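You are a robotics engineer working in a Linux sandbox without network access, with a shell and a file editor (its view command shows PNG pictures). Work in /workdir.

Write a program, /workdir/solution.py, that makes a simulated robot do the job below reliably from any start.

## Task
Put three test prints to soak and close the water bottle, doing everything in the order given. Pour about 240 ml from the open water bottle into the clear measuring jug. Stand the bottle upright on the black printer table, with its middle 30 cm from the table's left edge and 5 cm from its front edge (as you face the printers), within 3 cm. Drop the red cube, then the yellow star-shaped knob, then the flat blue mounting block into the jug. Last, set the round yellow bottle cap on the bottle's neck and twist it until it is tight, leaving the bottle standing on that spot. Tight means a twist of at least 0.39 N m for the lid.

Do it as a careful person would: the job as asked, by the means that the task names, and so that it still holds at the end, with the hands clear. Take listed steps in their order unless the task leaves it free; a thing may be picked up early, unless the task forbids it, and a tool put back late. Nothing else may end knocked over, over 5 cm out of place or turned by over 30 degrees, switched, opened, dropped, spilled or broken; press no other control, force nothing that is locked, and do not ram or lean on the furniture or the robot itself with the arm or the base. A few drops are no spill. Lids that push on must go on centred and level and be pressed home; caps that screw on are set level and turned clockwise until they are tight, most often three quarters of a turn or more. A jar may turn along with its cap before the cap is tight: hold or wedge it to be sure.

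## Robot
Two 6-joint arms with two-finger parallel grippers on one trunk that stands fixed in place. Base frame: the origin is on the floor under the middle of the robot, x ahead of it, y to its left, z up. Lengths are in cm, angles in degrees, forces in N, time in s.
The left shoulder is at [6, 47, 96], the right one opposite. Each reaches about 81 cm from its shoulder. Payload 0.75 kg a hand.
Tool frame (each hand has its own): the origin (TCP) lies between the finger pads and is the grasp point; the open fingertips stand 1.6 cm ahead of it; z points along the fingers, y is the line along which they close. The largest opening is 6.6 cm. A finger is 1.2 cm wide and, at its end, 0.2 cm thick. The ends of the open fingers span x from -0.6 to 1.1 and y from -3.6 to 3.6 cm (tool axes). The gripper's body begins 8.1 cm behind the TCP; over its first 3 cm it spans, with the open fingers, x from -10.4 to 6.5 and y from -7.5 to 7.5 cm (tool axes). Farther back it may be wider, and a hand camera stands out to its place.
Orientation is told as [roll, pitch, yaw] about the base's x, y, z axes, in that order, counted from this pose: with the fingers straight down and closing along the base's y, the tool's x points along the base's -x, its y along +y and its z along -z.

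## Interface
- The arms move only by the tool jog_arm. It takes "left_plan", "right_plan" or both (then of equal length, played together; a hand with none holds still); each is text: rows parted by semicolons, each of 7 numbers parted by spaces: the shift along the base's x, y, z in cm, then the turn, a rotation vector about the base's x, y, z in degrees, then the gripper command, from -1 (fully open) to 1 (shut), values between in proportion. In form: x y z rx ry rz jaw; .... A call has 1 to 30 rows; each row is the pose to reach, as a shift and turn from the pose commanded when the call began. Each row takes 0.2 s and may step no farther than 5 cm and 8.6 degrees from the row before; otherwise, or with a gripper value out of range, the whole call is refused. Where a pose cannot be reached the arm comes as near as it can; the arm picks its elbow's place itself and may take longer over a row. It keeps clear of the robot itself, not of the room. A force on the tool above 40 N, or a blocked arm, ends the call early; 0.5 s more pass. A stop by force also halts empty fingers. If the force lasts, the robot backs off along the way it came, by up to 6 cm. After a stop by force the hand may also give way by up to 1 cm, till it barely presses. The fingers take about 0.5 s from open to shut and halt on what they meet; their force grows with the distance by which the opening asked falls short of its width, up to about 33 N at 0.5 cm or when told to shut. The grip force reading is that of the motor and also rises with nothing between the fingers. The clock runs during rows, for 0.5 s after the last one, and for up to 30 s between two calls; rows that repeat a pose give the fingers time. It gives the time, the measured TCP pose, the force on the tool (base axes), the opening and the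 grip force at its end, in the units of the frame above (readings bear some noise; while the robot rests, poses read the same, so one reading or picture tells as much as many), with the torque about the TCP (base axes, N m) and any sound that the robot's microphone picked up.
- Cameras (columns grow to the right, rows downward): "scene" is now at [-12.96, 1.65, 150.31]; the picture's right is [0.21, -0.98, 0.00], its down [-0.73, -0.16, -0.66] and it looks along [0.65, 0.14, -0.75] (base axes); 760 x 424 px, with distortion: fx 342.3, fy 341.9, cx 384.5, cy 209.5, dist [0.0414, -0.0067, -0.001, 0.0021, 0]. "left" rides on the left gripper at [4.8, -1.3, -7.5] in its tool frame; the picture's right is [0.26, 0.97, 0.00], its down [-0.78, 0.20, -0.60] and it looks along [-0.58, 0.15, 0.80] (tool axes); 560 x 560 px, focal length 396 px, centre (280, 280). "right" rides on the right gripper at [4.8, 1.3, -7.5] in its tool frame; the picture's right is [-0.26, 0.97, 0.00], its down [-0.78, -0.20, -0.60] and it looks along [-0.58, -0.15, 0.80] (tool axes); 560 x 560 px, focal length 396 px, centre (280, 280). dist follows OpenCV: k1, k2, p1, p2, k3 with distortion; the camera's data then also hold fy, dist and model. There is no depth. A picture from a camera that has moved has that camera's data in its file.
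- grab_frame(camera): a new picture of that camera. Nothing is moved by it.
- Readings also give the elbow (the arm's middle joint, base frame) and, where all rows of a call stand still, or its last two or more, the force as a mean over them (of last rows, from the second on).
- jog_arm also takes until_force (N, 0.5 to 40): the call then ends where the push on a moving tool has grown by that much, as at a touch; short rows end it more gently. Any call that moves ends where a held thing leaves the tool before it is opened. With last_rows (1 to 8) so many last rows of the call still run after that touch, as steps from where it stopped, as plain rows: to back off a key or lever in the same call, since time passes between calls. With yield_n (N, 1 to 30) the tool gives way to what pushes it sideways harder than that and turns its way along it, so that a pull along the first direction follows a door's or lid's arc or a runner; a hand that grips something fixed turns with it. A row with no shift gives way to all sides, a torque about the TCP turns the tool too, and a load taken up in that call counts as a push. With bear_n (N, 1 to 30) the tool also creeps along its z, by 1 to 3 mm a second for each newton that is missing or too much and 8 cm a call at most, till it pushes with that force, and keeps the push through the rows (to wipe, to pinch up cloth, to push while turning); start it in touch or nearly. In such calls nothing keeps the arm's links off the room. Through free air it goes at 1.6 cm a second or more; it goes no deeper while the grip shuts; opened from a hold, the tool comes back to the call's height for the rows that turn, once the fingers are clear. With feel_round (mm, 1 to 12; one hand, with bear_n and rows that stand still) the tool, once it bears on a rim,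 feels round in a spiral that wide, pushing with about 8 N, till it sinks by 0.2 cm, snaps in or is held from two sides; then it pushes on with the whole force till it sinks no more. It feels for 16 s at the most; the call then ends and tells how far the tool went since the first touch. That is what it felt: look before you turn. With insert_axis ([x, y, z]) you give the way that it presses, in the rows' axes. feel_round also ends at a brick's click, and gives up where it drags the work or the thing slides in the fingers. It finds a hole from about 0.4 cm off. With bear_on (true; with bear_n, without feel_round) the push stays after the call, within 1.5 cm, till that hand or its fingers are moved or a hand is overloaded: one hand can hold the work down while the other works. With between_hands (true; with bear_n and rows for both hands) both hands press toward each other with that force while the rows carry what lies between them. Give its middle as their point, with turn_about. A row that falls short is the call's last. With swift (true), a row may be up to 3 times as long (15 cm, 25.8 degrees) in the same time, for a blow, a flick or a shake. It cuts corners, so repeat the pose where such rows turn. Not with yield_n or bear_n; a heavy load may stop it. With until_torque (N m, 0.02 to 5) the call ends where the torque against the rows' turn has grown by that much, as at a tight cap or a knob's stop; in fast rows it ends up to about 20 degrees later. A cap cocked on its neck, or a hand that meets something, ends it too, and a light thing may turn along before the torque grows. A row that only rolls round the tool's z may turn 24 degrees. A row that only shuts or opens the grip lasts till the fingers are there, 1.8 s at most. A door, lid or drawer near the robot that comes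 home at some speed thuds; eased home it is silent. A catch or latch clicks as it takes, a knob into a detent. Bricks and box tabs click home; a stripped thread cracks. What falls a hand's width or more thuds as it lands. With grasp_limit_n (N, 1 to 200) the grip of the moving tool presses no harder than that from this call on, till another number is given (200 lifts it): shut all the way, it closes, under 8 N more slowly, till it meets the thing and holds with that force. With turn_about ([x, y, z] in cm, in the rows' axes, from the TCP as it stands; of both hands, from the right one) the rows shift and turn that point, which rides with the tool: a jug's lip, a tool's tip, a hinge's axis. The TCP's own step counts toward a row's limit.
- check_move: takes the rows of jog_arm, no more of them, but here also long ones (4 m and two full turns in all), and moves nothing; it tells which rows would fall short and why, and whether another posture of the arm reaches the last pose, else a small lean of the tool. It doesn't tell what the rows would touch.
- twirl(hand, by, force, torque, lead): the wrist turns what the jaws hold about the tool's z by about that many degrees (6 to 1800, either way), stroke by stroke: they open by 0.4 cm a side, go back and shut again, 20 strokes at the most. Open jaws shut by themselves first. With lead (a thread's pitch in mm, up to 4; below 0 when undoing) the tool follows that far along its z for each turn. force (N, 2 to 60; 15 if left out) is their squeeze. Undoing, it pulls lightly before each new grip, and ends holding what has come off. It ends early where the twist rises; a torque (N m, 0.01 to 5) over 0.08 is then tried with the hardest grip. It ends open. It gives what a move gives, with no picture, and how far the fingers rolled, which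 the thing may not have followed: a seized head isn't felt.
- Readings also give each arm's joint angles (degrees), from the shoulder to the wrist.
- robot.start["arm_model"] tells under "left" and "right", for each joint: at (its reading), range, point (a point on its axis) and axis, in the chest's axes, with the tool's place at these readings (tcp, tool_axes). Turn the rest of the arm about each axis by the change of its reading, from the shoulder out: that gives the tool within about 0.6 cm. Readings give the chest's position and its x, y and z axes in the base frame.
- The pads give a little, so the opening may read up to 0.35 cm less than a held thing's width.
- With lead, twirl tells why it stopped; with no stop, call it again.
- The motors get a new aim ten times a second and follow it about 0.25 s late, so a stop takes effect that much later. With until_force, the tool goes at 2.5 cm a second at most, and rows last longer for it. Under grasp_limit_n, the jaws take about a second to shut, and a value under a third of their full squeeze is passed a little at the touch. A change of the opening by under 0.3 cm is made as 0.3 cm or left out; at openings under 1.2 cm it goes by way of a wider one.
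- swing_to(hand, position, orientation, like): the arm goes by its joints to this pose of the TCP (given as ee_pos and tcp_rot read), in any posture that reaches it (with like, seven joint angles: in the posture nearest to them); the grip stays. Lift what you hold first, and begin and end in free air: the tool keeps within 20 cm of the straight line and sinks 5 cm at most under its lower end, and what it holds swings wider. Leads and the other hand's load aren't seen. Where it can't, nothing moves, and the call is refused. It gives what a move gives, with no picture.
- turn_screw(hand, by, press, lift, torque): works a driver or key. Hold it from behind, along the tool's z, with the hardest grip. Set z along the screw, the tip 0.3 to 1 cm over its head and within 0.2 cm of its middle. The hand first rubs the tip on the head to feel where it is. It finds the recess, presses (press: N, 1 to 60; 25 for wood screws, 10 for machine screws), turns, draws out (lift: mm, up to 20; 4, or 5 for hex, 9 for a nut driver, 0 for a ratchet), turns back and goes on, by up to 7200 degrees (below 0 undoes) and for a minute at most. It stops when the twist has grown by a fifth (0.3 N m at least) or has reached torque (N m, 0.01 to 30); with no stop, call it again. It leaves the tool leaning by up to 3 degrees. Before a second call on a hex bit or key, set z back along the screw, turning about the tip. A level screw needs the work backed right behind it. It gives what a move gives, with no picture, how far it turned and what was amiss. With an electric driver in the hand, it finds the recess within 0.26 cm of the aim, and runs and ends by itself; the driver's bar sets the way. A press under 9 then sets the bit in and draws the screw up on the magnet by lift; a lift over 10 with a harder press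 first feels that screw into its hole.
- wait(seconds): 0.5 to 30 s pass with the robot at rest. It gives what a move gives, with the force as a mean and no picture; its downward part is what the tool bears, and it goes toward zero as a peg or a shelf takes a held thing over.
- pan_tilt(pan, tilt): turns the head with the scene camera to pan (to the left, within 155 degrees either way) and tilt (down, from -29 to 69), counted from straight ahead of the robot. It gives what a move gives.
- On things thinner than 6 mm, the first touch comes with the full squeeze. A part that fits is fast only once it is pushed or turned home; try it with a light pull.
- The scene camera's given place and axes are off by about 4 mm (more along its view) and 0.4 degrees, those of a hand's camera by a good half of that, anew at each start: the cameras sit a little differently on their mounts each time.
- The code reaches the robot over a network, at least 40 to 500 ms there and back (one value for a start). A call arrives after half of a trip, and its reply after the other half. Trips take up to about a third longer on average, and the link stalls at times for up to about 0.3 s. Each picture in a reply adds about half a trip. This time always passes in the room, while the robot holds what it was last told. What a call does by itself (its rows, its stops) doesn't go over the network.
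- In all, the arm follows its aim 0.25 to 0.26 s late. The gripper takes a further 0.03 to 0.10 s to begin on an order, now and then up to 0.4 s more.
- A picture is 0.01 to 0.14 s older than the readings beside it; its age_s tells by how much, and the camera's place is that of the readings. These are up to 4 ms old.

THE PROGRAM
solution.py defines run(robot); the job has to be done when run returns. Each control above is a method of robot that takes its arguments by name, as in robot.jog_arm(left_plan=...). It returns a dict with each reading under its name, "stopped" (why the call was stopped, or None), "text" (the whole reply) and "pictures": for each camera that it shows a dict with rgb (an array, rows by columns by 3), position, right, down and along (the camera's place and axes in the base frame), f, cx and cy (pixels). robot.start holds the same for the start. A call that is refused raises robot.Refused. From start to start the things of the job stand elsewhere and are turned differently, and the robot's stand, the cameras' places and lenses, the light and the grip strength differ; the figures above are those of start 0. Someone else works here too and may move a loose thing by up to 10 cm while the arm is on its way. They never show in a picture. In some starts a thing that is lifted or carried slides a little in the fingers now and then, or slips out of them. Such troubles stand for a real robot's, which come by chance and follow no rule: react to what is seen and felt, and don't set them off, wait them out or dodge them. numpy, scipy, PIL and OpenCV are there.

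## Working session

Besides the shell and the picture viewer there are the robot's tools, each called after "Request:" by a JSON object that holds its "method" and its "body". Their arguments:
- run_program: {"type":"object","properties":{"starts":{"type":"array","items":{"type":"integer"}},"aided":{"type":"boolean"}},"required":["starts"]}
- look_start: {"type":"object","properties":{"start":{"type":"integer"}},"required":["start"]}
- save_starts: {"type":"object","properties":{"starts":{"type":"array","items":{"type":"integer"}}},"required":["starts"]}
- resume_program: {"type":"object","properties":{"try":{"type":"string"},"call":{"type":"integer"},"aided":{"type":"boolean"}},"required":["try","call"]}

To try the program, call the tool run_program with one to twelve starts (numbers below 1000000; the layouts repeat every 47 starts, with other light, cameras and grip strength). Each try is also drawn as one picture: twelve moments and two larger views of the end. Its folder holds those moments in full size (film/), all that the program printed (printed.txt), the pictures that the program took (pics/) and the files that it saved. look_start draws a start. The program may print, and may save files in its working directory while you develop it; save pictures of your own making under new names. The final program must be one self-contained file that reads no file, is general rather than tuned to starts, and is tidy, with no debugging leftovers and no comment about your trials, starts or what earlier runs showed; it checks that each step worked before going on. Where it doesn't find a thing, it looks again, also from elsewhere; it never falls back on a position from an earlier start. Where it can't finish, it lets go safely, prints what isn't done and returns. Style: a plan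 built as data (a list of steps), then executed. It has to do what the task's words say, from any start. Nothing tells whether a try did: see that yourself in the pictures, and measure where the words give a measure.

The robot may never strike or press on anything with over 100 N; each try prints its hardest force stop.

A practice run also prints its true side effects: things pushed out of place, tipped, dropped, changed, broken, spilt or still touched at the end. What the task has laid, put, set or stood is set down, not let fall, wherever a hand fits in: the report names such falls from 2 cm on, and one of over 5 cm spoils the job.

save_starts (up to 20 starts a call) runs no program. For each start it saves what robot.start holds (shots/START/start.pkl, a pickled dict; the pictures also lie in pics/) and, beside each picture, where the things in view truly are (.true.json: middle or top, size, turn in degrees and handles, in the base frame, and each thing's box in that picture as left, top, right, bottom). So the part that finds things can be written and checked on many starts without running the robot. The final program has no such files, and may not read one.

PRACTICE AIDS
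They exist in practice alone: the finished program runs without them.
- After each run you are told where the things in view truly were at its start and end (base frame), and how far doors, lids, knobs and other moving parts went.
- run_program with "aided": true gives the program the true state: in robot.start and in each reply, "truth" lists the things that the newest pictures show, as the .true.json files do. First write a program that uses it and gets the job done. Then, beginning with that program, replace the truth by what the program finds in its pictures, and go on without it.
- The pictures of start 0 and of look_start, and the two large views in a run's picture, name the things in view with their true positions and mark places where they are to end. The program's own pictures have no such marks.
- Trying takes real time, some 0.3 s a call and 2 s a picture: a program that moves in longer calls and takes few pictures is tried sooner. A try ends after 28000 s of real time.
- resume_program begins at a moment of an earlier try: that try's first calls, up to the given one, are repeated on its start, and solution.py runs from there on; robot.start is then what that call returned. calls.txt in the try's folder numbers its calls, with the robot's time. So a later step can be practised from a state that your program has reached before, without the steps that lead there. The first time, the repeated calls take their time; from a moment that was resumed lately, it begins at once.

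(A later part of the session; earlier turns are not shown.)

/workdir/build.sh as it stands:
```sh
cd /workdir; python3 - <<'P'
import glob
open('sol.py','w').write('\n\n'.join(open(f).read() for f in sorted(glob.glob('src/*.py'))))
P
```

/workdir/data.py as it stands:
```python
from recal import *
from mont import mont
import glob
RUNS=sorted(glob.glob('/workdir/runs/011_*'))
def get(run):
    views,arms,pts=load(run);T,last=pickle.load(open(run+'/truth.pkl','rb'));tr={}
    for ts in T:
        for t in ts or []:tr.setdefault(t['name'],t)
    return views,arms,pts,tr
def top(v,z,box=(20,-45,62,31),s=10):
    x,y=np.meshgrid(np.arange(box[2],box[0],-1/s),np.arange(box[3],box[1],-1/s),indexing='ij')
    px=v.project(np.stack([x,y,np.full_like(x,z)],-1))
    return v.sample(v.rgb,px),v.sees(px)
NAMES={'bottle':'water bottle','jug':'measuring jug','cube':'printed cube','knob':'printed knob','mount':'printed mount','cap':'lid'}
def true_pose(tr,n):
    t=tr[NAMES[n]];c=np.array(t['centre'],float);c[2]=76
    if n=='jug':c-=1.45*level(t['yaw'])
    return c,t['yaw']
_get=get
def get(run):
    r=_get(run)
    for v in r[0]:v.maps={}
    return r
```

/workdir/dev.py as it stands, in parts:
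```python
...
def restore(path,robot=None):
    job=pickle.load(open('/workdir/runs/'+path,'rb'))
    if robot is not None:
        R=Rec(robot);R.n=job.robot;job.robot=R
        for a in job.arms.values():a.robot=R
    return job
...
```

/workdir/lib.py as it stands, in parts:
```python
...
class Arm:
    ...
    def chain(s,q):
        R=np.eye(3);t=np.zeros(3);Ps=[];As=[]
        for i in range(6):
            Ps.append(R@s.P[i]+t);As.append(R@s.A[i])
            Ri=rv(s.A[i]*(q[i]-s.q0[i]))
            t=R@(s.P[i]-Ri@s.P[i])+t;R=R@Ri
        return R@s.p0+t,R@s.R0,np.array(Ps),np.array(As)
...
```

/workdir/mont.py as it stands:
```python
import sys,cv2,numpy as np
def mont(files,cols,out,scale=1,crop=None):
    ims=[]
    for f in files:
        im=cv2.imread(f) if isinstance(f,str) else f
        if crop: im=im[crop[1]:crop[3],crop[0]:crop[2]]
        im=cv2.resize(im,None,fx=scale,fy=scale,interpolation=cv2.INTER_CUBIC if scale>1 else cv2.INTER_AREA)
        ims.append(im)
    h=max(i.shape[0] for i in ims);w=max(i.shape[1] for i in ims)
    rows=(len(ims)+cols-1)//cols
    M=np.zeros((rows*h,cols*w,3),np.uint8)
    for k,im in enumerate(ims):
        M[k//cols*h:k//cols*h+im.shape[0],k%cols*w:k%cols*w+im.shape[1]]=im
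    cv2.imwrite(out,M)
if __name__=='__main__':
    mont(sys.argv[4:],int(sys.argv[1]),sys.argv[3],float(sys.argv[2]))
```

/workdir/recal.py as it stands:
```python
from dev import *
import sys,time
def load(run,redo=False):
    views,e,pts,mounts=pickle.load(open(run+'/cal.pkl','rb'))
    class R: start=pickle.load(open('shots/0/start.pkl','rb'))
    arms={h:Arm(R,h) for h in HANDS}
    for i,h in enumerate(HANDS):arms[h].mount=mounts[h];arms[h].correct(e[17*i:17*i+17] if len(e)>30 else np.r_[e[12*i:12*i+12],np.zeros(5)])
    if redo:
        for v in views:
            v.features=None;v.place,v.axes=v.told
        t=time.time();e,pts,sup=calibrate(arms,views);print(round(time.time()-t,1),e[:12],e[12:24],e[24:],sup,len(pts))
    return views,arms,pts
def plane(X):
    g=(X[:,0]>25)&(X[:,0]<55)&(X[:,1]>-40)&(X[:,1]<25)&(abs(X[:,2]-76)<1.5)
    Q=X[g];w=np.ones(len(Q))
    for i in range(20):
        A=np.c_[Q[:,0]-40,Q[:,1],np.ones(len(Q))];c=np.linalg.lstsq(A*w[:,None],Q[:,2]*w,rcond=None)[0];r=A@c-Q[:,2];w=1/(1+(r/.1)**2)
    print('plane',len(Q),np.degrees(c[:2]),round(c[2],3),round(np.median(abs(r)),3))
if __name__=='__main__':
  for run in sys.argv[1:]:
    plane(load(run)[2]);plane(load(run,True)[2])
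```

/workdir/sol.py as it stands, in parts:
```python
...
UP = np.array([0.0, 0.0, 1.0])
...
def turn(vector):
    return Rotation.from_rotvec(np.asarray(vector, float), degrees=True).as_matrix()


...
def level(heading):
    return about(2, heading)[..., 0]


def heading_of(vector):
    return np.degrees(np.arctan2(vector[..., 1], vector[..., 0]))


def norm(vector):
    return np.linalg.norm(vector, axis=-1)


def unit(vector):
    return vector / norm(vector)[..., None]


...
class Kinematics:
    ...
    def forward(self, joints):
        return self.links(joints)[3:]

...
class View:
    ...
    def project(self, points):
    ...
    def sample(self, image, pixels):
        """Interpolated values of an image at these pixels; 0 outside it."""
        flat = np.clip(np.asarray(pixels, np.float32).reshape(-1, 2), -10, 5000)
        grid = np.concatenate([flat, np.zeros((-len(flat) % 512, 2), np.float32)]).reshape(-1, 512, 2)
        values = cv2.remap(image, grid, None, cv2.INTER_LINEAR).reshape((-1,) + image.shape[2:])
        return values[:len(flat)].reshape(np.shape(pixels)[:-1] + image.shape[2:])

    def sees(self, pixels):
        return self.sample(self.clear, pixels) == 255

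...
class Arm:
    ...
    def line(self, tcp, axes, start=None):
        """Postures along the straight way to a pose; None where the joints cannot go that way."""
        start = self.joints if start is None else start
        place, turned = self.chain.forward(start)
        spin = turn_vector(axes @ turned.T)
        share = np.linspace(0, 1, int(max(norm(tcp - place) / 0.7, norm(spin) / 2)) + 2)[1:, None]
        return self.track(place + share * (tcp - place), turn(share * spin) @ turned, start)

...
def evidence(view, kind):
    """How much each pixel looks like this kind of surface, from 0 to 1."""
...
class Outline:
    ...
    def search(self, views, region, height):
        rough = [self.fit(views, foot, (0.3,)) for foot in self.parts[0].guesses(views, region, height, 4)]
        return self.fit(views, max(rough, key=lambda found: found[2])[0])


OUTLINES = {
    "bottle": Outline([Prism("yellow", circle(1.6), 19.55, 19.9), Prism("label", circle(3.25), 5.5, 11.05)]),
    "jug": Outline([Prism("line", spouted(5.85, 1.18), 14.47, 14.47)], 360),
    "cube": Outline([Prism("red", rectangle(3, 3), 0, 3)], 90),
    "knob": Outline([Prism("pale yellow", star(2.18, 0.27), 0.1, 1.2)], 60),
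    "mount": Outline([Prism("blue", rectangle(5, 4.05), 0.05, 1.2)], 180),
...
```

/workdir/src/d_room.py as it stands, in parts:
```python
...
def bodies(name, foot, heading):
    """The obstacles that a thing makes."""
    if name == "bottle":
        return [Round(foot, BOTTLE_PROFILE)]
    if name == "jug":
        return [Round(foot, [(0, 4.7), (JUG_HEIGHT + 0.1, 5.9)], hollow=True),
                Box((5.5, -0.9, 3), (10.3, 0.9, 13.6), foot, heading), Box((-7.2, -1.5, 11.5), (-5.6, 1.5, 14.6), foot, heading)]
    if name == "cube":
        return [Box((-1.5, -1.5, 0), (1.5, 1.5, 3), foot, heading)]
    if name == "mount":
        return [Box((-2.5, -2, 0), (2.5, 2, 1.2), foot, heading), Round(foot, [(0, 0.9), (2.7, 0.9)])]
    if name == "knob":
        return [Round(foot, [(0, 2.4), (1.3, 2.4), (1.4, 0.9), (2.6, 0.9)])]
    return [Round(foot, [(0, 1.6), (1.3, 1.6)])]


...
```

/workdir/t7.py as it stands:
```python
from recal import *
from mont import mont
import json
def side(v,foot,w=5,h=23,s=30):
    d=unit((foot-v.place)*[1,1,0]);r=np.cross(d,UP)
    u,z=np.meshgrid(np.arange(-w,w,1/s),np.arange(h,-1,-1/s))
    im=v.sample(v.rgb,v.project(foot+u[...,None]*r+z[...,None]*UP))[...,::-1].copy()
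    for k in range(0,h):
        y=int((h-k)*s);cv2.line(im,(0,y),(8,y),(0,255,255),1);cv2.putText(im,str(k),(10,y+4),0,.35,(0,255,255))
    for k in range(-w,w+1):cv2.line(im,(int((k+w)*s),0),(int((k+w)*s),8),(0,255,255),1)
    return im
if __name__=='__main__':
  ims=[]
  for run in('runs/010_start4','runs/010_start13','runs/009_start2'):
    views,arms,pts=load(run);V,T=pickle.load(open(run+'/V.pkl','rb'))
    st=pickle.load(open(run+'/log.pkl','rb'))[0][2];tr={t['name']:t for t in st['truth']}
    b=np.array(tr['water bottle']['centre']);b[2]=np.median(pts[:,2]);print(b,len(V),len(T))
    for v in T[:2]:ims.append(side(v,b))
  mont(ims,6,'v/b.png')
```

View /workdir/v/a.png

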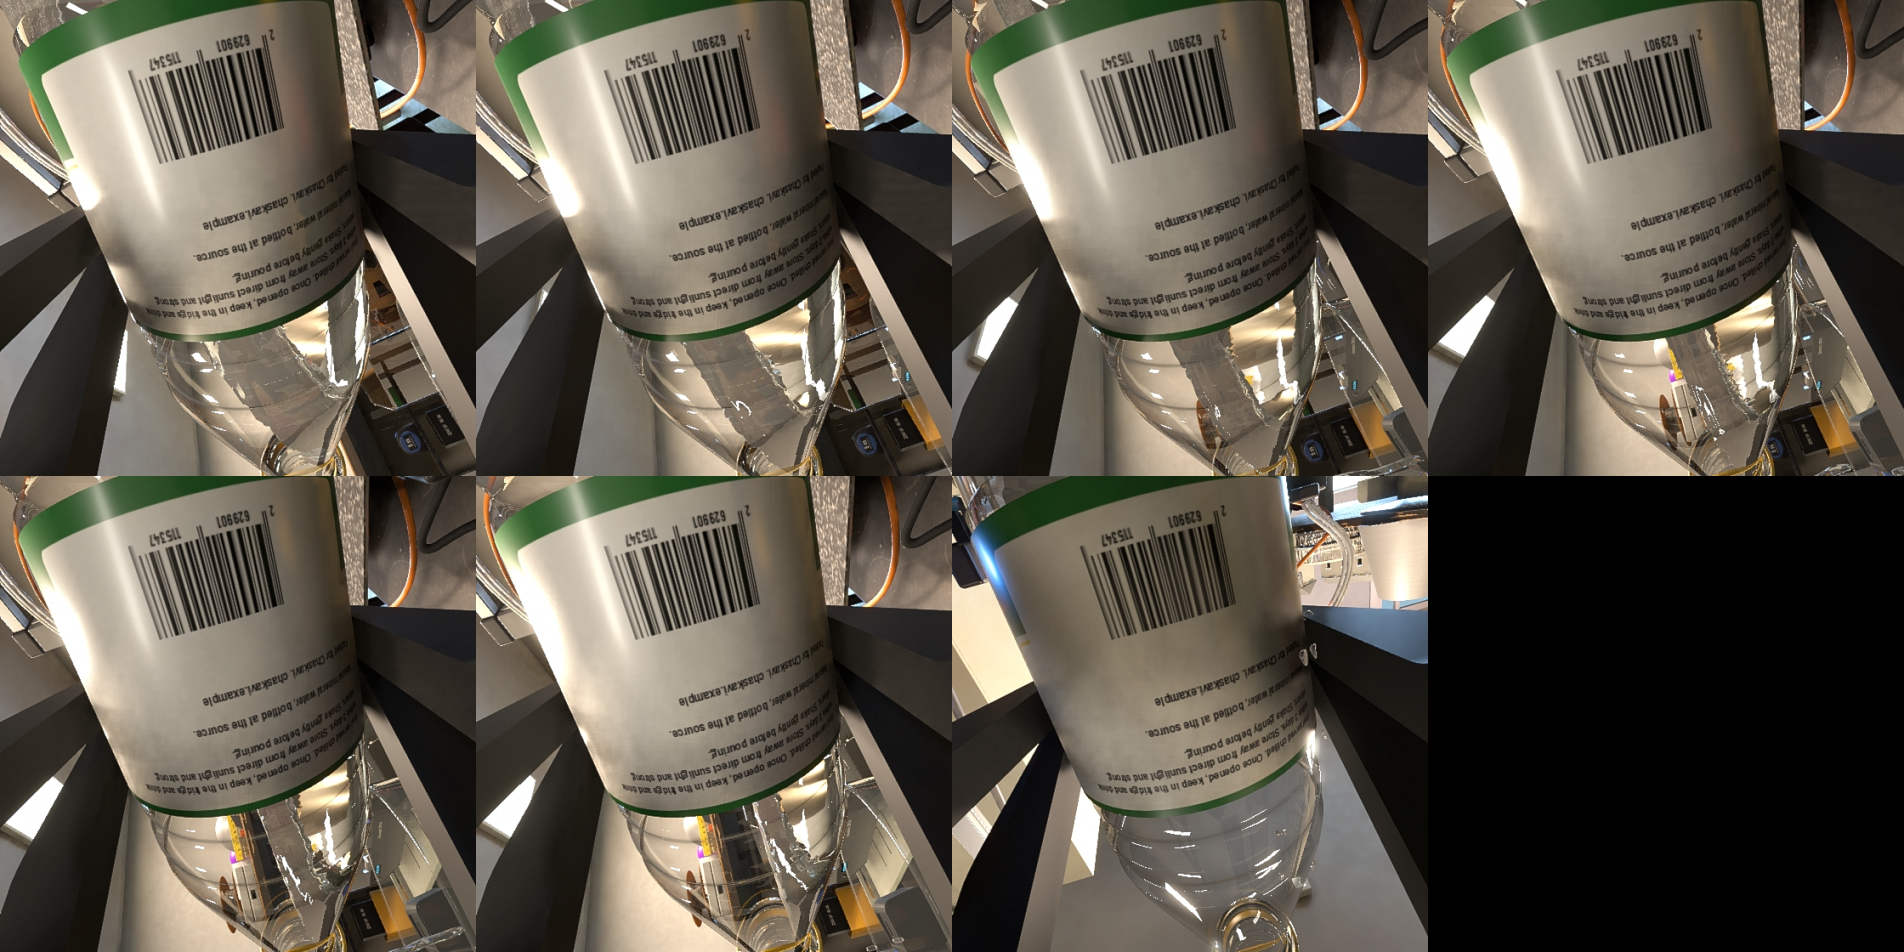

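View /workdir/runs/014_start2/film.png

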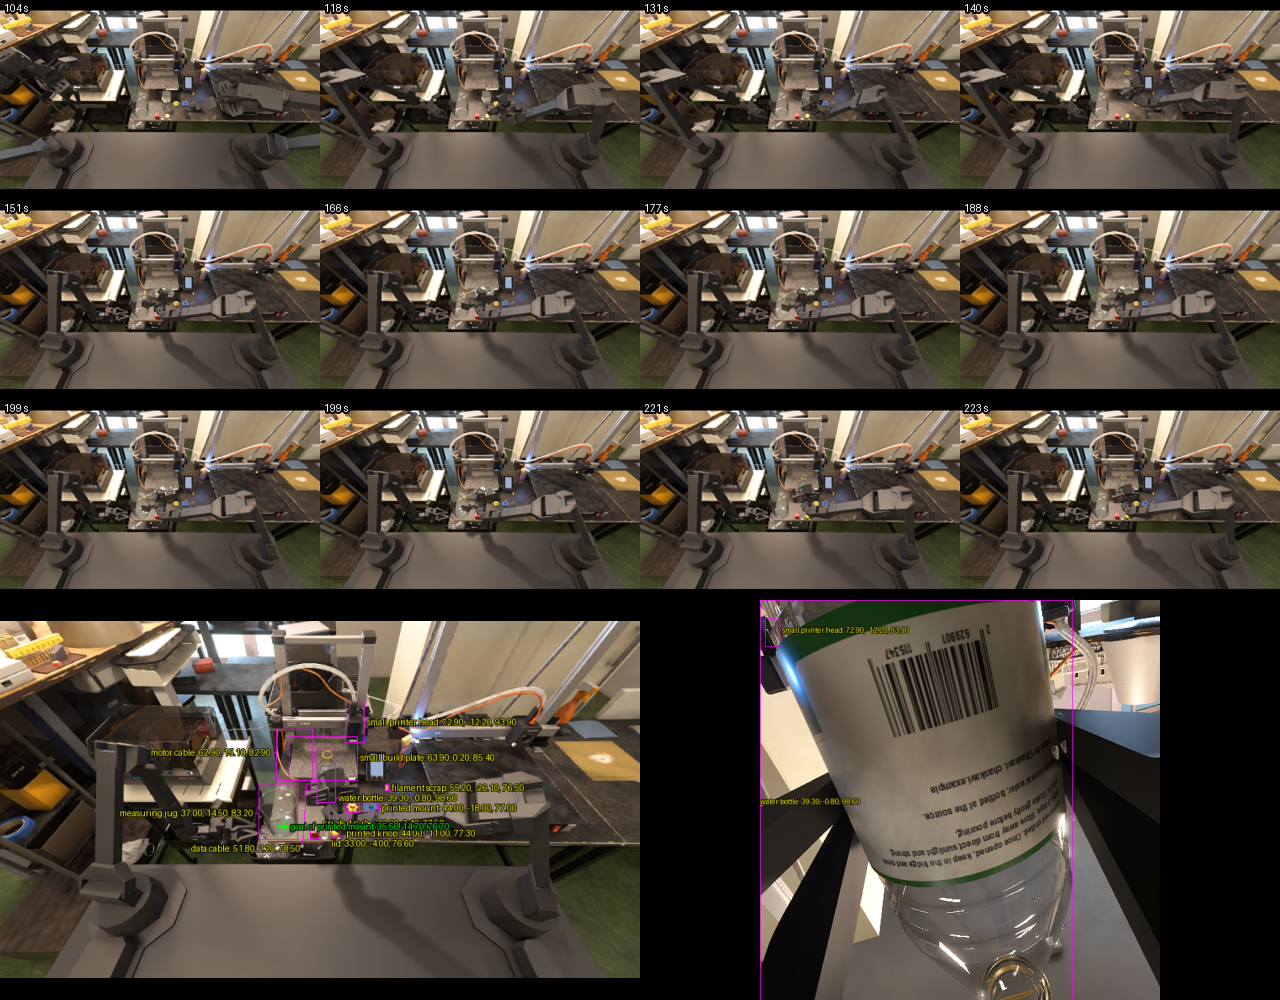

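```bash
cd /workdir && cat > e2.py <<'P'
from data import *
def R(z):return 4.65+(5.85-4.65)*z/14.47
def unwrap(v,foot,a0,a1,s=40,zt=15):
    a,z=np.meshgrid(np.arange(a0,a1,360/(2*np.pi*5.2*s)),np.arange(zt,-1,-1/s))
    im=v.sample(v.rgb,v.project(foot+R(z)[...,None]*level(a)+z[...,None]*UP))[...,::-1].copy()
    for k in range(0,zt):
        y=int((zt-k)*s);cv2.line(im,(0,y),(12,y),(0,255,255),1);cv2.putText(im,str(k),(14,y+4),0,.4,(0,255,255))
    return im
if __name__=='__main__':
  out=[]
  for r in RUNS:
    views,arms,pts,tr=get(r);z=np.median(pts[:,2])
    f,h,q=OUTLINES['jug'].search(views[1:],((24,-45),(60,30)),z)
    best=[]
    for v in views[1:]:
        for side in(90,-90):
            d=v.place-f-6*UP;c=unit(d)@level(h+side);p=f+5*level(h+side)+np.array([2,10])[:,None]*UP
            if c>0.5 and v.sees(v.project(p)).all():
                a,zz=np.meshgrid(np.arange(-30,30,1.),np.arange(1,13,.05))
                e=v.sample(evidence(v,'red'),v.project(f+R(zz)[...,None]*level(a+h+side)+zz[...,None]*UP)).mean()
                best.append((c/norm(d),side,v,e))
    best.sort(key=lambda b:-b[0]);print(r[-8:],round(h),[(round(b[0],3),b[1],round(b[3],3)) for b in best[:4]])
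    if best:out.append(unwrap(best[0][2],f,h+best[0][1]-45,h+best[0][1]+45))
  mont(out,5,'v/a.png')
P
python3 e2.py
```

```text
1_start0 132 [(np.float64(0.015), 90, np.float32(0.001)), (np.float64(0.015), 90, np.float32(0.024)), (np.float64(0.014), 90, np.float32(0.0)), (np.float64(0.014), -90, np.float32(0.0))]
_start17 13 [(np.float64(0.015), -90, np.float32(0.01)), (np.float64(0.014), -90, np.float32(0.005)), (np.float64(0.013), -90, np.float32(0.007)), (np.float64(0.012), -90, np.float32(0.009))]
_start21 3 [(np.float64(0.016), -90, np.float32(0.01)), (np.float64(0.015), -90, np.float32(0.011)), (np.float64(0.014), -90, np.float32(0.006)), (np.float64(0.014), -90, np.float32(0.007))]
_start28 172 [(np.float64(0.017), -90, np.float32(0.004)), (np.float64(0.017), 90, np.float32(0.0)), (np.float64(0.016), 90, np.float32(0.0)), (np.float64(0.015), 90, np.float32(0.0))]
1_start3 20 [(np.float64(0.016), -90, np.float32(0.035)), (np.float64(0.016), 90, np.float32(0.0)), (np.float64(0.016), -90, np.float32(0.029)), (np.float64(0.015), -90, np.float32(0.016))]
_start31 148 [(np.float64(0.017), -90, np.float32(0.015)), (np.float64(0.016), -90, np.float32(0.016)), (np.float64(0.016), 90, np.float32(0.0)), (np.float64(0.016), 90, np.float32(0.0))]
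_start33 252 [(np.float64(0.015), -90, np.float32(0.024)), (np.float64(0.014), -90, np.float32(0.023))]
_start40 88 [(np.float64(0.016), 90, np.float32(0.0)), (np.float64(0.015), 90, np.float32(0.0)), (np.float64(0.012), 90, np.float32(0.0))]
_start45 20 [(np.float64(0.016), -90, np.float32(0.016)), (np.float64(0.015), 90, np.float32(0.0)), (np.float64(0.015), -90, np.float32(0.007)), (np.float64(0.012), -90, np.float32(0.023))]
1_start9 48 [(np.float64(0.012), -90, np.float32(0.0)), (np.float64(0.01), -90, np.float32(0.0))]
```

View /workdir/v/a.png

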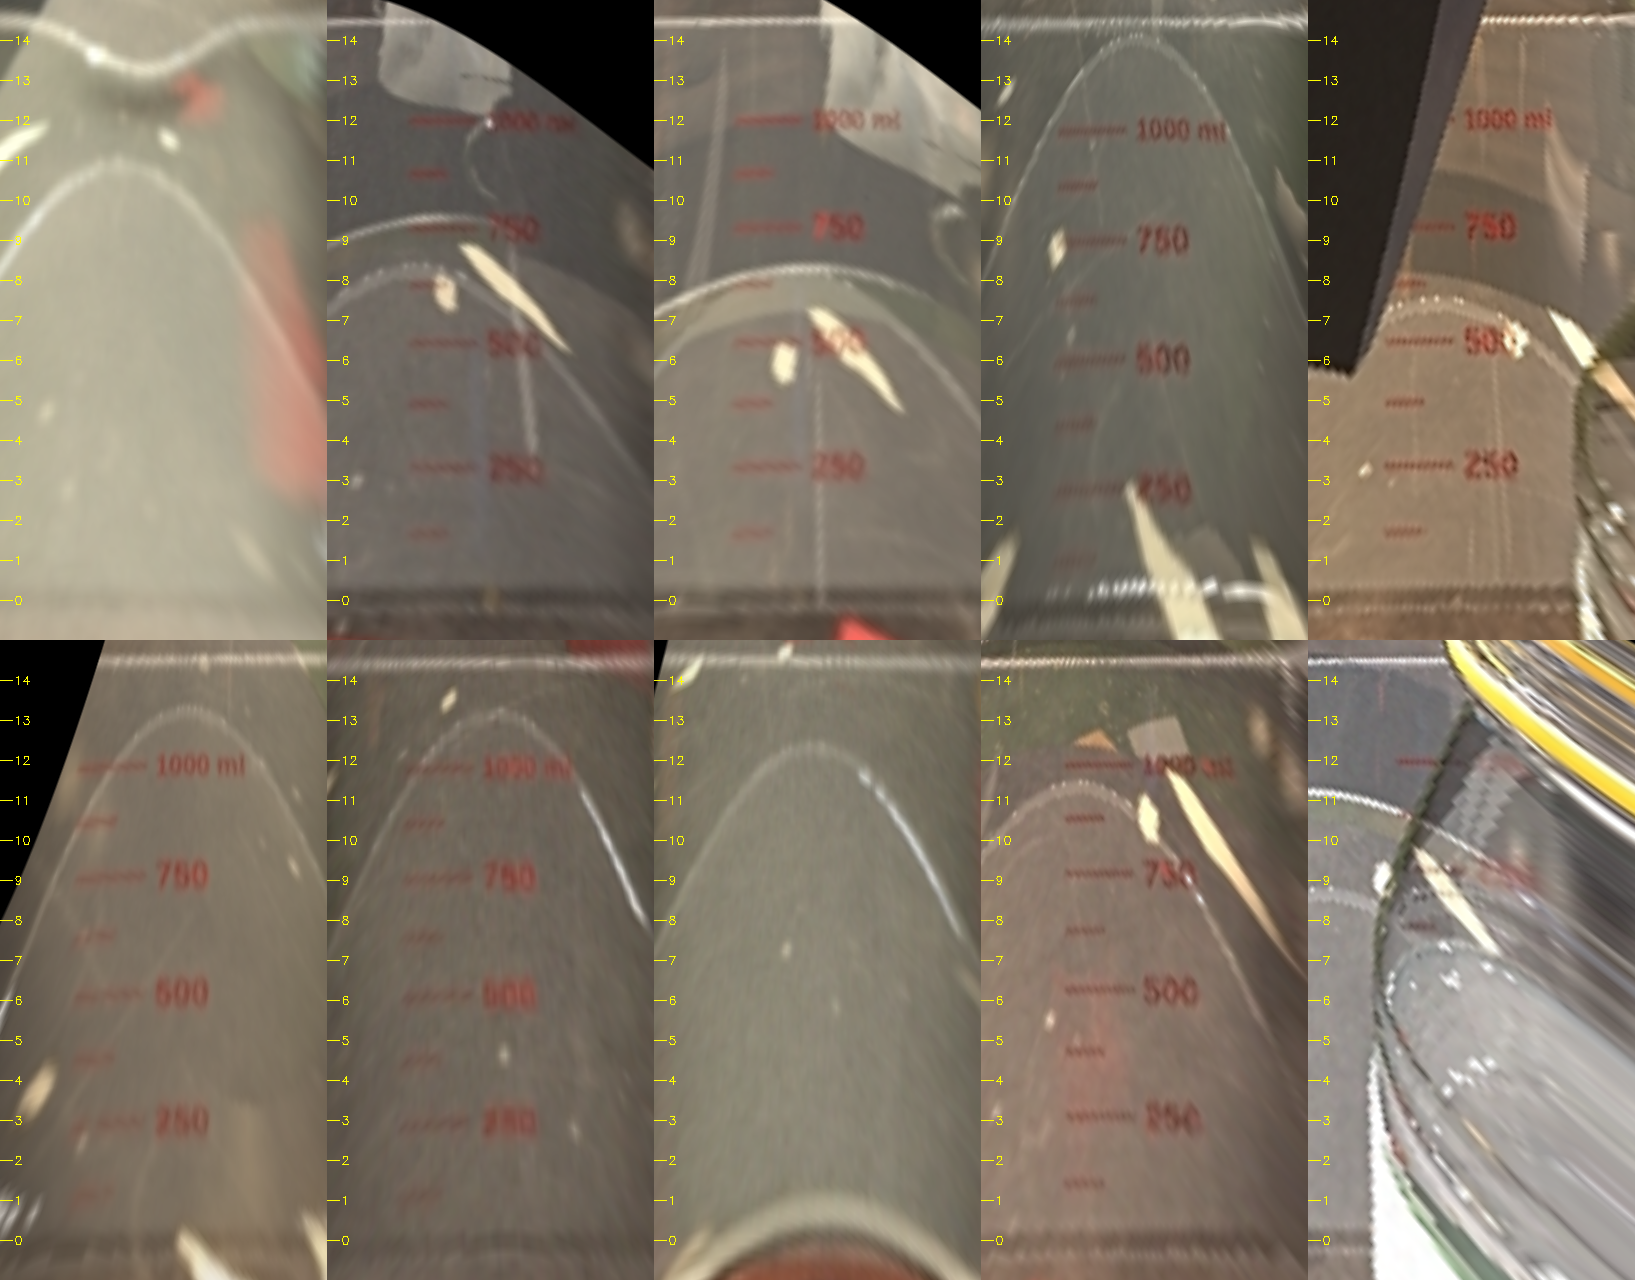

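```bash
cd /workdir && cat > e3.py <<'P'
from data import *
rr,zz=np.arange(4.4,6.2,.02),np.arange(0.5,13,.02)
tot=0
for r in RUNS:
    views,arms,pts,tr=get(r);z=np.median(pts[:,2])
    f,h,q=OUTLINES['jug'].search(views[1:],((24,-45),(60,30)),z)
    A=np.arange(-110,-98,2.)
    Pn=f+rr[:,None,None,None]*level(h+A)+zz[None,:,None,None]*UP
    S=0
    for v in views[1:]:
        l=np.log(v.rgb.astype(np.float32)+6);e=l[...,0]-l[...,1];e=np.clip(e-cv2.medianBlur(e,5),0,.15)
        px=v.project(Pn);S=S+(v.sample(e,px)*v.sees(px)).mean(-1)
    tot=tot+S;o=r[-8:]
    for z0 in(3.6,6.6,9.4,12):
        m=np.abs(zz-z0)<.7;i,j=np.unravel_index(S[:,m].argmax(),S[:,m].shape);o+=f' | {rr[i]:.2f} {zz[m][j]:.2f}'
    print(o)
S=tot
for z0 in(1.9,3.6,5.1,6.6,8,9.4,10.7,12):
    m=np.abs(zz-z0)<.6;i,j=np.unravel_index(S[:,m].argmax(),S[:,m].shape);print(rr[i].round(2),zz[m][j].round(2))
P
python3 e3.py; cat > e4.py <<'P'
from dev import *
from mont import mont
from t7 import side
V=pickle.load(open('runs/014_start2/V.pkl','rb'));J=restore('014_start2/state130.pkl');f=J.room.things['jug'][0]
mont([side(V[i],f,7,8,45) for i in(0,12,15,19)],2,'v/a.png');print(V[0].place-f)
P
python3 e4.py
```

```text
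1_start0 | 5.66 3.02 | 5.30 5.92 | 6.12 9.24 | 4.40 12.52
_start17 | 5.32 3.68 | 5.52 6.72 | 5.70 9.52 | 5.90 12.16
_start21 | 5.30 3.68 | 5.52 6.74 | 5.70 9.54 | 5.88 12.16
_start28 | 5.34 3.70 | 5.56 6.74 | 5.72 9.54 | 5.92 12.16
1_start3 | 5.34 3.70 | 5.54 6.72 | 5.72 9.52 | 5.90 12.16
_start31 | 5.32 3.70 | 5.52 6.76 | 5.72 9.54 | 5.88 12.18
_start33 | 5.34 3.72 | 5.56 6.76 | 5.72 9.54 | 6.14 11.32
_start40 | 5.28 3.72 | 5.68 6.52 | 5.78 9.42 | 5.80 12.26
_start45 | 5.36 3.72 | 5.54 6.74 | 5.72 9.54 | 5.90 12.18
1_start9 | 5.30 3.72 | 5.50 6.74 | 5.70 9.52 | 5.88 12.16
5.22 2.06
5.32 3.7
5.42 5.24
5.54 6.74
5.62 8.14
5.72 9.54
5.8 10.86
5.9 12.16
[-9.94 16.49  6.16]
```

View /workdir/v/a.png

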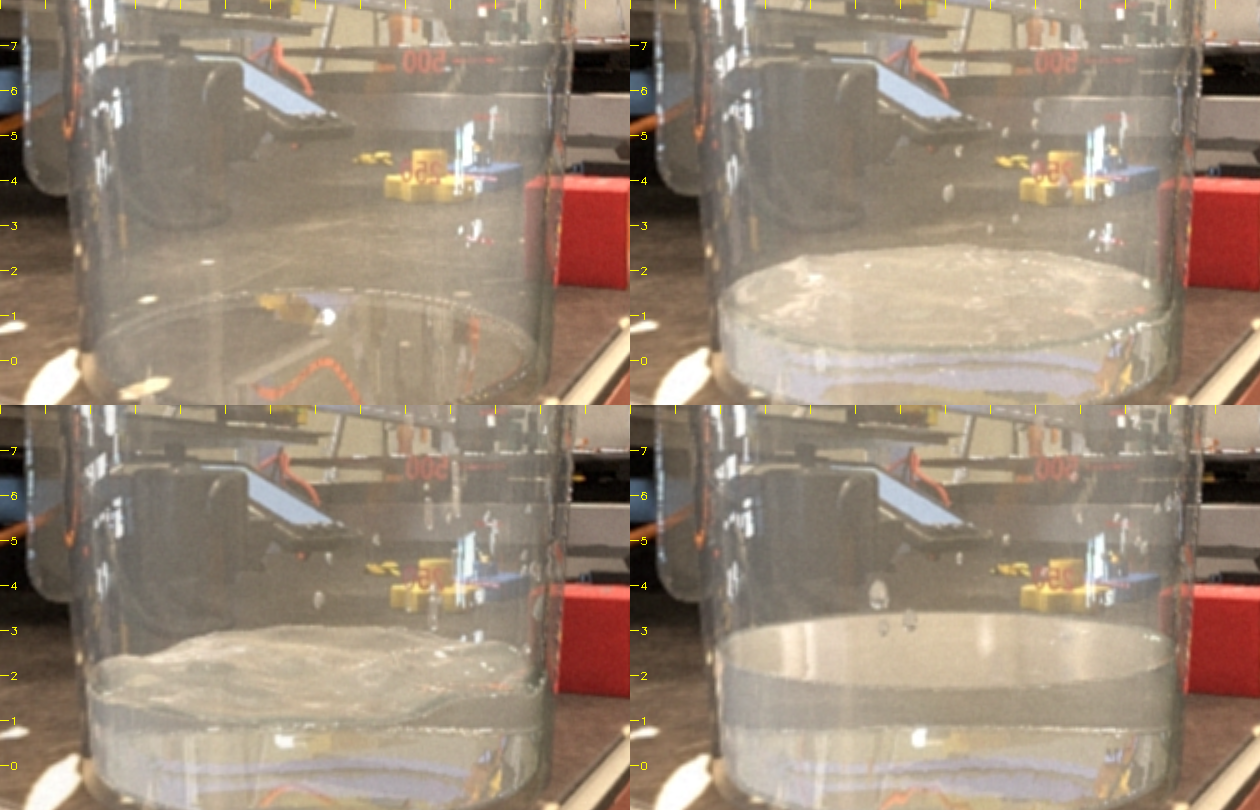

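```bash
cd /workdir && cat > src/f_gauge.py <<'P'
# ---------------------------------------------------------------- measuring

def jug_bore(height):
    return 4.74 + 0.07 * height


def water_in_jug(empty, view, foot):
    """Millilitres in the jug: the picture differs from the empty one up to the far edge of the water."""
    heights = np.arange(0, 7, 0.025)
    around = level(heading_of(foot - view.place) + np.arange(-60, 61, 2))
    pixels = view.project(foot + jug_bore(heights)[:, None, None] * around + heights[:, None, None] * UP)
    before, after = (np.log(cv2.GaussianBlur(v.rgb.astype(np.float32), (0, 0), 1.0) + 10) for v in (empty, view))
    change = view.sample(after - before, pixels)
    change = np.minimum(np.abs(change - np.median(change[heights > 5], (0, 1))).mean(-1), 0.2)
    profile = change[:, view.sees(pixels).all(0)].mean(1)
    steps = np.convolve(profile, np.repeat([-1, 1], 12) / 12, "valid")
    if not steps.max() > 0.03:
        return 0.0
    depth = max(heights[steps.argmax() + 12] - 0.35, 0)
    return np.pi * jug_bore(0.35 + depth / 2) ** 2 * depth


class HeldBottle:
    """Follows the bottle's place in the fingers by the print on its label. Poses are in the tool frame."""

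    def __init__(self, arm, foot):
        tcp, axes = arm.pose
        self.foot, self.upward = self.first = axes.T @ (foot - tcp) * [1, 0, 1], axes.T @ UP
        self.picture = self.look(arm)

    @staticmethod
    def look(arm):
        view, (tcp, axes) = arm.look(), arm.pose
        view.place, view.axes = axes.T @ (view.place - tcp), axes.T @ view.axes
        return view

    def update(self, view):
        """Returns whether the label was recognised."""
        sift = cv2.SIFT_create(1500, contrastThreshold=0.02)
        (old, old_marks), (new, new_marks) = (sift.detectAndCompute(v.grey, None) for v in (self.picture, view))
        if min(len(old), len(new)) < 10:
            return False
        pairs = [a for a, b in cv2.BFMatcher().knnMatch(old_marks, new_marks, 2) if a.distance < 0.8 * b.distance]
        pixels = np.array([old[a.queryIdx].pt + new[a.trainIdx].pt for a in pairs]).reshape(-1, 4)
        if len(pixels) < 10:
            return False
        foot, upward = self.first
        rays, start = self.picture.rays(pixels[:, :2]), self.picture.place - foot
        across, offset = np.cross(rays, upward), np.cross(start, upward)
        nearest = -(across @ offset) / norm(across) ** 2
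        inside = 3.2 ** 2 - norm(offset + nearest[:, None] * across) ** 2
        points = start + rays * (nearest - np.sqrt(np.maximum(inside, 0)) / norm(across))[:, None]
        on_label = (inside > 1) & (np.abs(points @ upward - 8.3) < 2.7)
        points, seen = points[on_label] + foot, pixels[on_label, 2:]

        def miss(change):
            return view.project(points @ turn(change[3:]).T + change[:3]) - seen

        change = np.zeros(6)
        for scale in (30, 10, 3, 1.5):
            change = least_squares(lambda c: np.r_[miss(c).ravel(), c / [0.5, 0.1, 0.5, 5, 5, 2]], change,
                                   loss="cauchy", f_scale=scale).x
        if np.count_nonzero(norm(miss(change)) < 3) < 8:
            return False
        self.foot, self.upward = turn(change[3:]) @ foot + change[:3], turn(change[3:]) @ upward
        self.change = change, np.count_nonzero(norm(miss(change)) < 3), len(points)
        return True
P
sed -i 's/return \[Round(foot, \[(0, 4.7), (JUG_HEIGHT + 0.1, 5.9)\], hollow=True),/return [Round(foot, [(0, 4.95), (JUG_HEIGHT + 0.1, 5.95)], hollow=True),/' src/d_room.py
sh build.sh; cat > e5.py <<'P'
from dev import *
V=pickle.load(open('runs/014_start2/V.pkl','rb'));J=restore('014_start2/state130.pkl');f=J.room.things['jug'][0]
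for i in(1,3,4,6,7,9,10,12,13,15,16,18,19):print(i,round(water_in_jug(V[1],V[i],f)),round(water_in_jug(V[0],V[i],f)))
W=pickle.load(open('runs/013_start2/V.pkl','rb'));J0=restore('013_start2/state71.pkl');a=J0.right
class A:
    def __init__(s,v):s.v=v;s.pose=a.chain.forward(v.joints+a.errors[:6])
    def look(s):return s.v
H=HeldBottle(A(W[4]),J0.room.things['bottle'][0]);print(H.foot,H.upward)
for v in [W[5]]+[V[i] for i in(2,5,8,11,14,17,20)]:
    x=A(v);t=time.time();ok=H.update(H.look(x));tcp,ax=x.pose
    print(ok,H.change,tcp+ax@(H.foot+10.65*H.upward),np.degrees(np.arccos((ax@H.upward)[2])).round(1),round(time.time()-t,2))
P
python3 e5.py
```

```text
1 0 0
3 0 0
4 0 0
6 0 0
7 27 25
9 40 40
10 76 74
12 94 94
13 122 122
15 151 151
16 172 170
18 185 185
19 185 183
[ 9.32 -0.    1.22] [-0.99  0.   -0.13]
True (array([ 0.  ,  0.02, -0.01, -0.35, -1.43,  0.03]), np.int64(192), 226) [43.41 -3.05 97.8 ] 1.6 0.19
True (array([ 0.73,  0.05, -0.05,  0.33, -6.07,  0.5 ]), np.int64(114), 149) [38.58  2.08 94.37] 74.6 0.25
True (array([ 0.73,  0.02, -0.05,  0.91, -5.98,  0.59]), np.int64(110), 151) [38.63  2.37 94.79] 77.9 0.13
True (array([ 0.75, -0.03, -0.05,  1.74, -5.63,  0.83]), np.int64(99), 128) [38.47  2.1  94.27] 81.4 0.15
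True (array([ 0.72,  0.07, -0.05,  0.05, -6.26,  0.4 ]), np.int64(113), 144) [38.7   2.4  94.77] 84.1 0.25
True (array([ 0.75, -0.02, -0.05,  1.49, -5.72,  0.77]), np.int64(107), 140) [38.4   1.98 94.57] 86.1 0.23
True (array([ 0.73,  0.03, -0.05,  0.59, -6.1 ,  0.55]), np.int64(106), 137) [38.62  2.49 94.73] 87.8 0.24
True (array([ 0.73,  0.05, -0.05,  0.27, -6.08,  0.44]), np.int64(122), 159) [39.13 -0.87 98.54] 6.7 0.27
```

```bash
cd /workdir && cat > e6.py <<'P'
from dev import *
from mont import mont
def far(v,f,near=False,s=100,zt=5):
    h=heading_of(f-v.place)+(180 if near else 0)
    a,z=np.meshgrid(np.arange(60,-60,-.2)*(-1 if near else 1),np.arange(zt,0,-1/s))
    im=v.sample(v.rgb,v.project(f+jug_bore(z)[...,None]*level(a+h)+z[...,None]*UP))[...,::-1].copy()
    for k in np.arange(0,zt,.5):
        y=int((zt-k)*s)
        for x in(0,290,580):cv2.line(im,(x,y),(x+12,y),(0,255,255),1)
        cv2.putText(im,str(k),(14,y+4),0,.4,(0,255,255))
    return im
if __name__=='__main__':
  V=pickle.load(open('runs/014_start2/V.pkl','rb'));J=restore('014_start2/state130.pkl');f=J.room.things['jug'][0]
  mont([far(V[19],f),far(V[19],f,True)],2,'v/a.png')
P
python3 e6.py
```

```text
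(no output)
```

View /workdir/v/a.png

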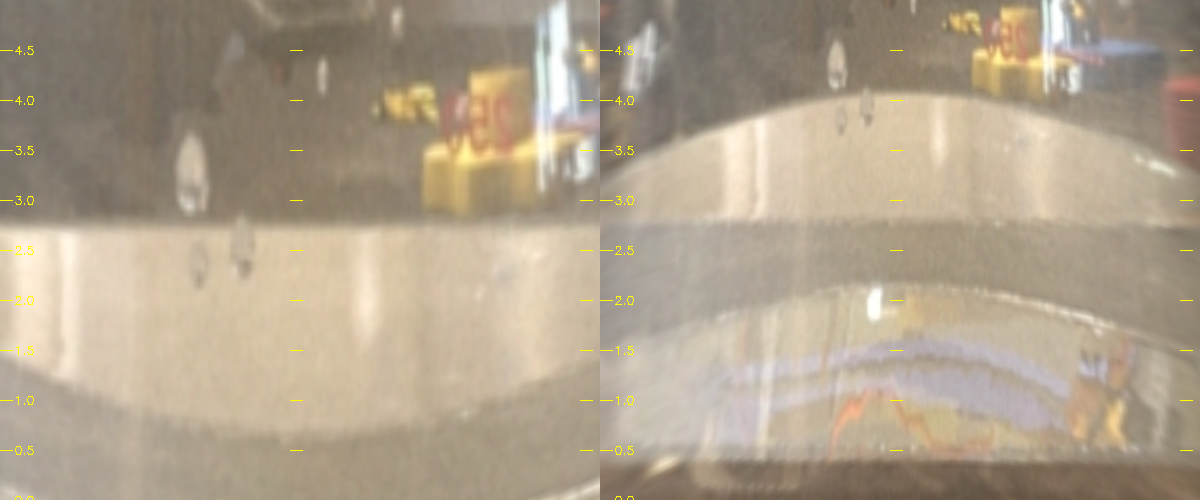

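```bash
cd /workdir && python3 - <<'P'
import pickle,numpy as np
for r in('013_start2','014_start2'):
  L=pickle.load(open(f'runs/{r}/log.pkl','rb'))
  print([(n[:3],x['right_width'],x['right_finger_force']) for n,k,x in L if 'right_width' in x][-8 if r[2]=='3' else 0:][:8])
# kept volume table
z=np.arange(.15,21.3,.05);r=np.interp(z,[0,13.5,19,21.3],[3.15,3.15,1.2,1.1])
for t in range(70,112,2):
    a=np.radians(t);lip=21.3*np.cos(a)-1.1*np.sin(a)
    d=np.clip((lip-z*np.cos(a))/np.sin(a)/r,-1,1)
    print(t,round(((np.pi-np.arccos(d)+d*np.sqrt(1-d*d))*r*r).sum()*.05),end='; ')
P
grep -n "interp" t2[1-4].py | head
```

```text
[('wai', 6.59, 0.1), ('jog', 6.59, 0.1), ('jog', 6.59, 0.0), ('jog', 6.59, 0.1), ('jog', 6.59, 0.1), ('jog', 5.42, 31.8), ('jog', 5.42, 31.2), ('wai', 5.42, 31.6)]
[('sta', 5.42, 31.8), ('jog', 5.52, 20.8), ('jog', 5.52, 21.0), ('wai', 5.52, 20.4), ('jog', 5.52, 20.0), ('jog', 5.52, 21.2), ('jog', 5.54, 21.2), ('wai', 5.54, 20.9)]
70 474; 72 463; 74 448; 76 428; 78 401; 80 364; 82 321; 84 275; 86 228; 88 182; 90 136; 92 94; 94 57; 96 28; 98 13; 100 5; 102 1; 104 0; 106 0; 108 0; 110 0; 
```

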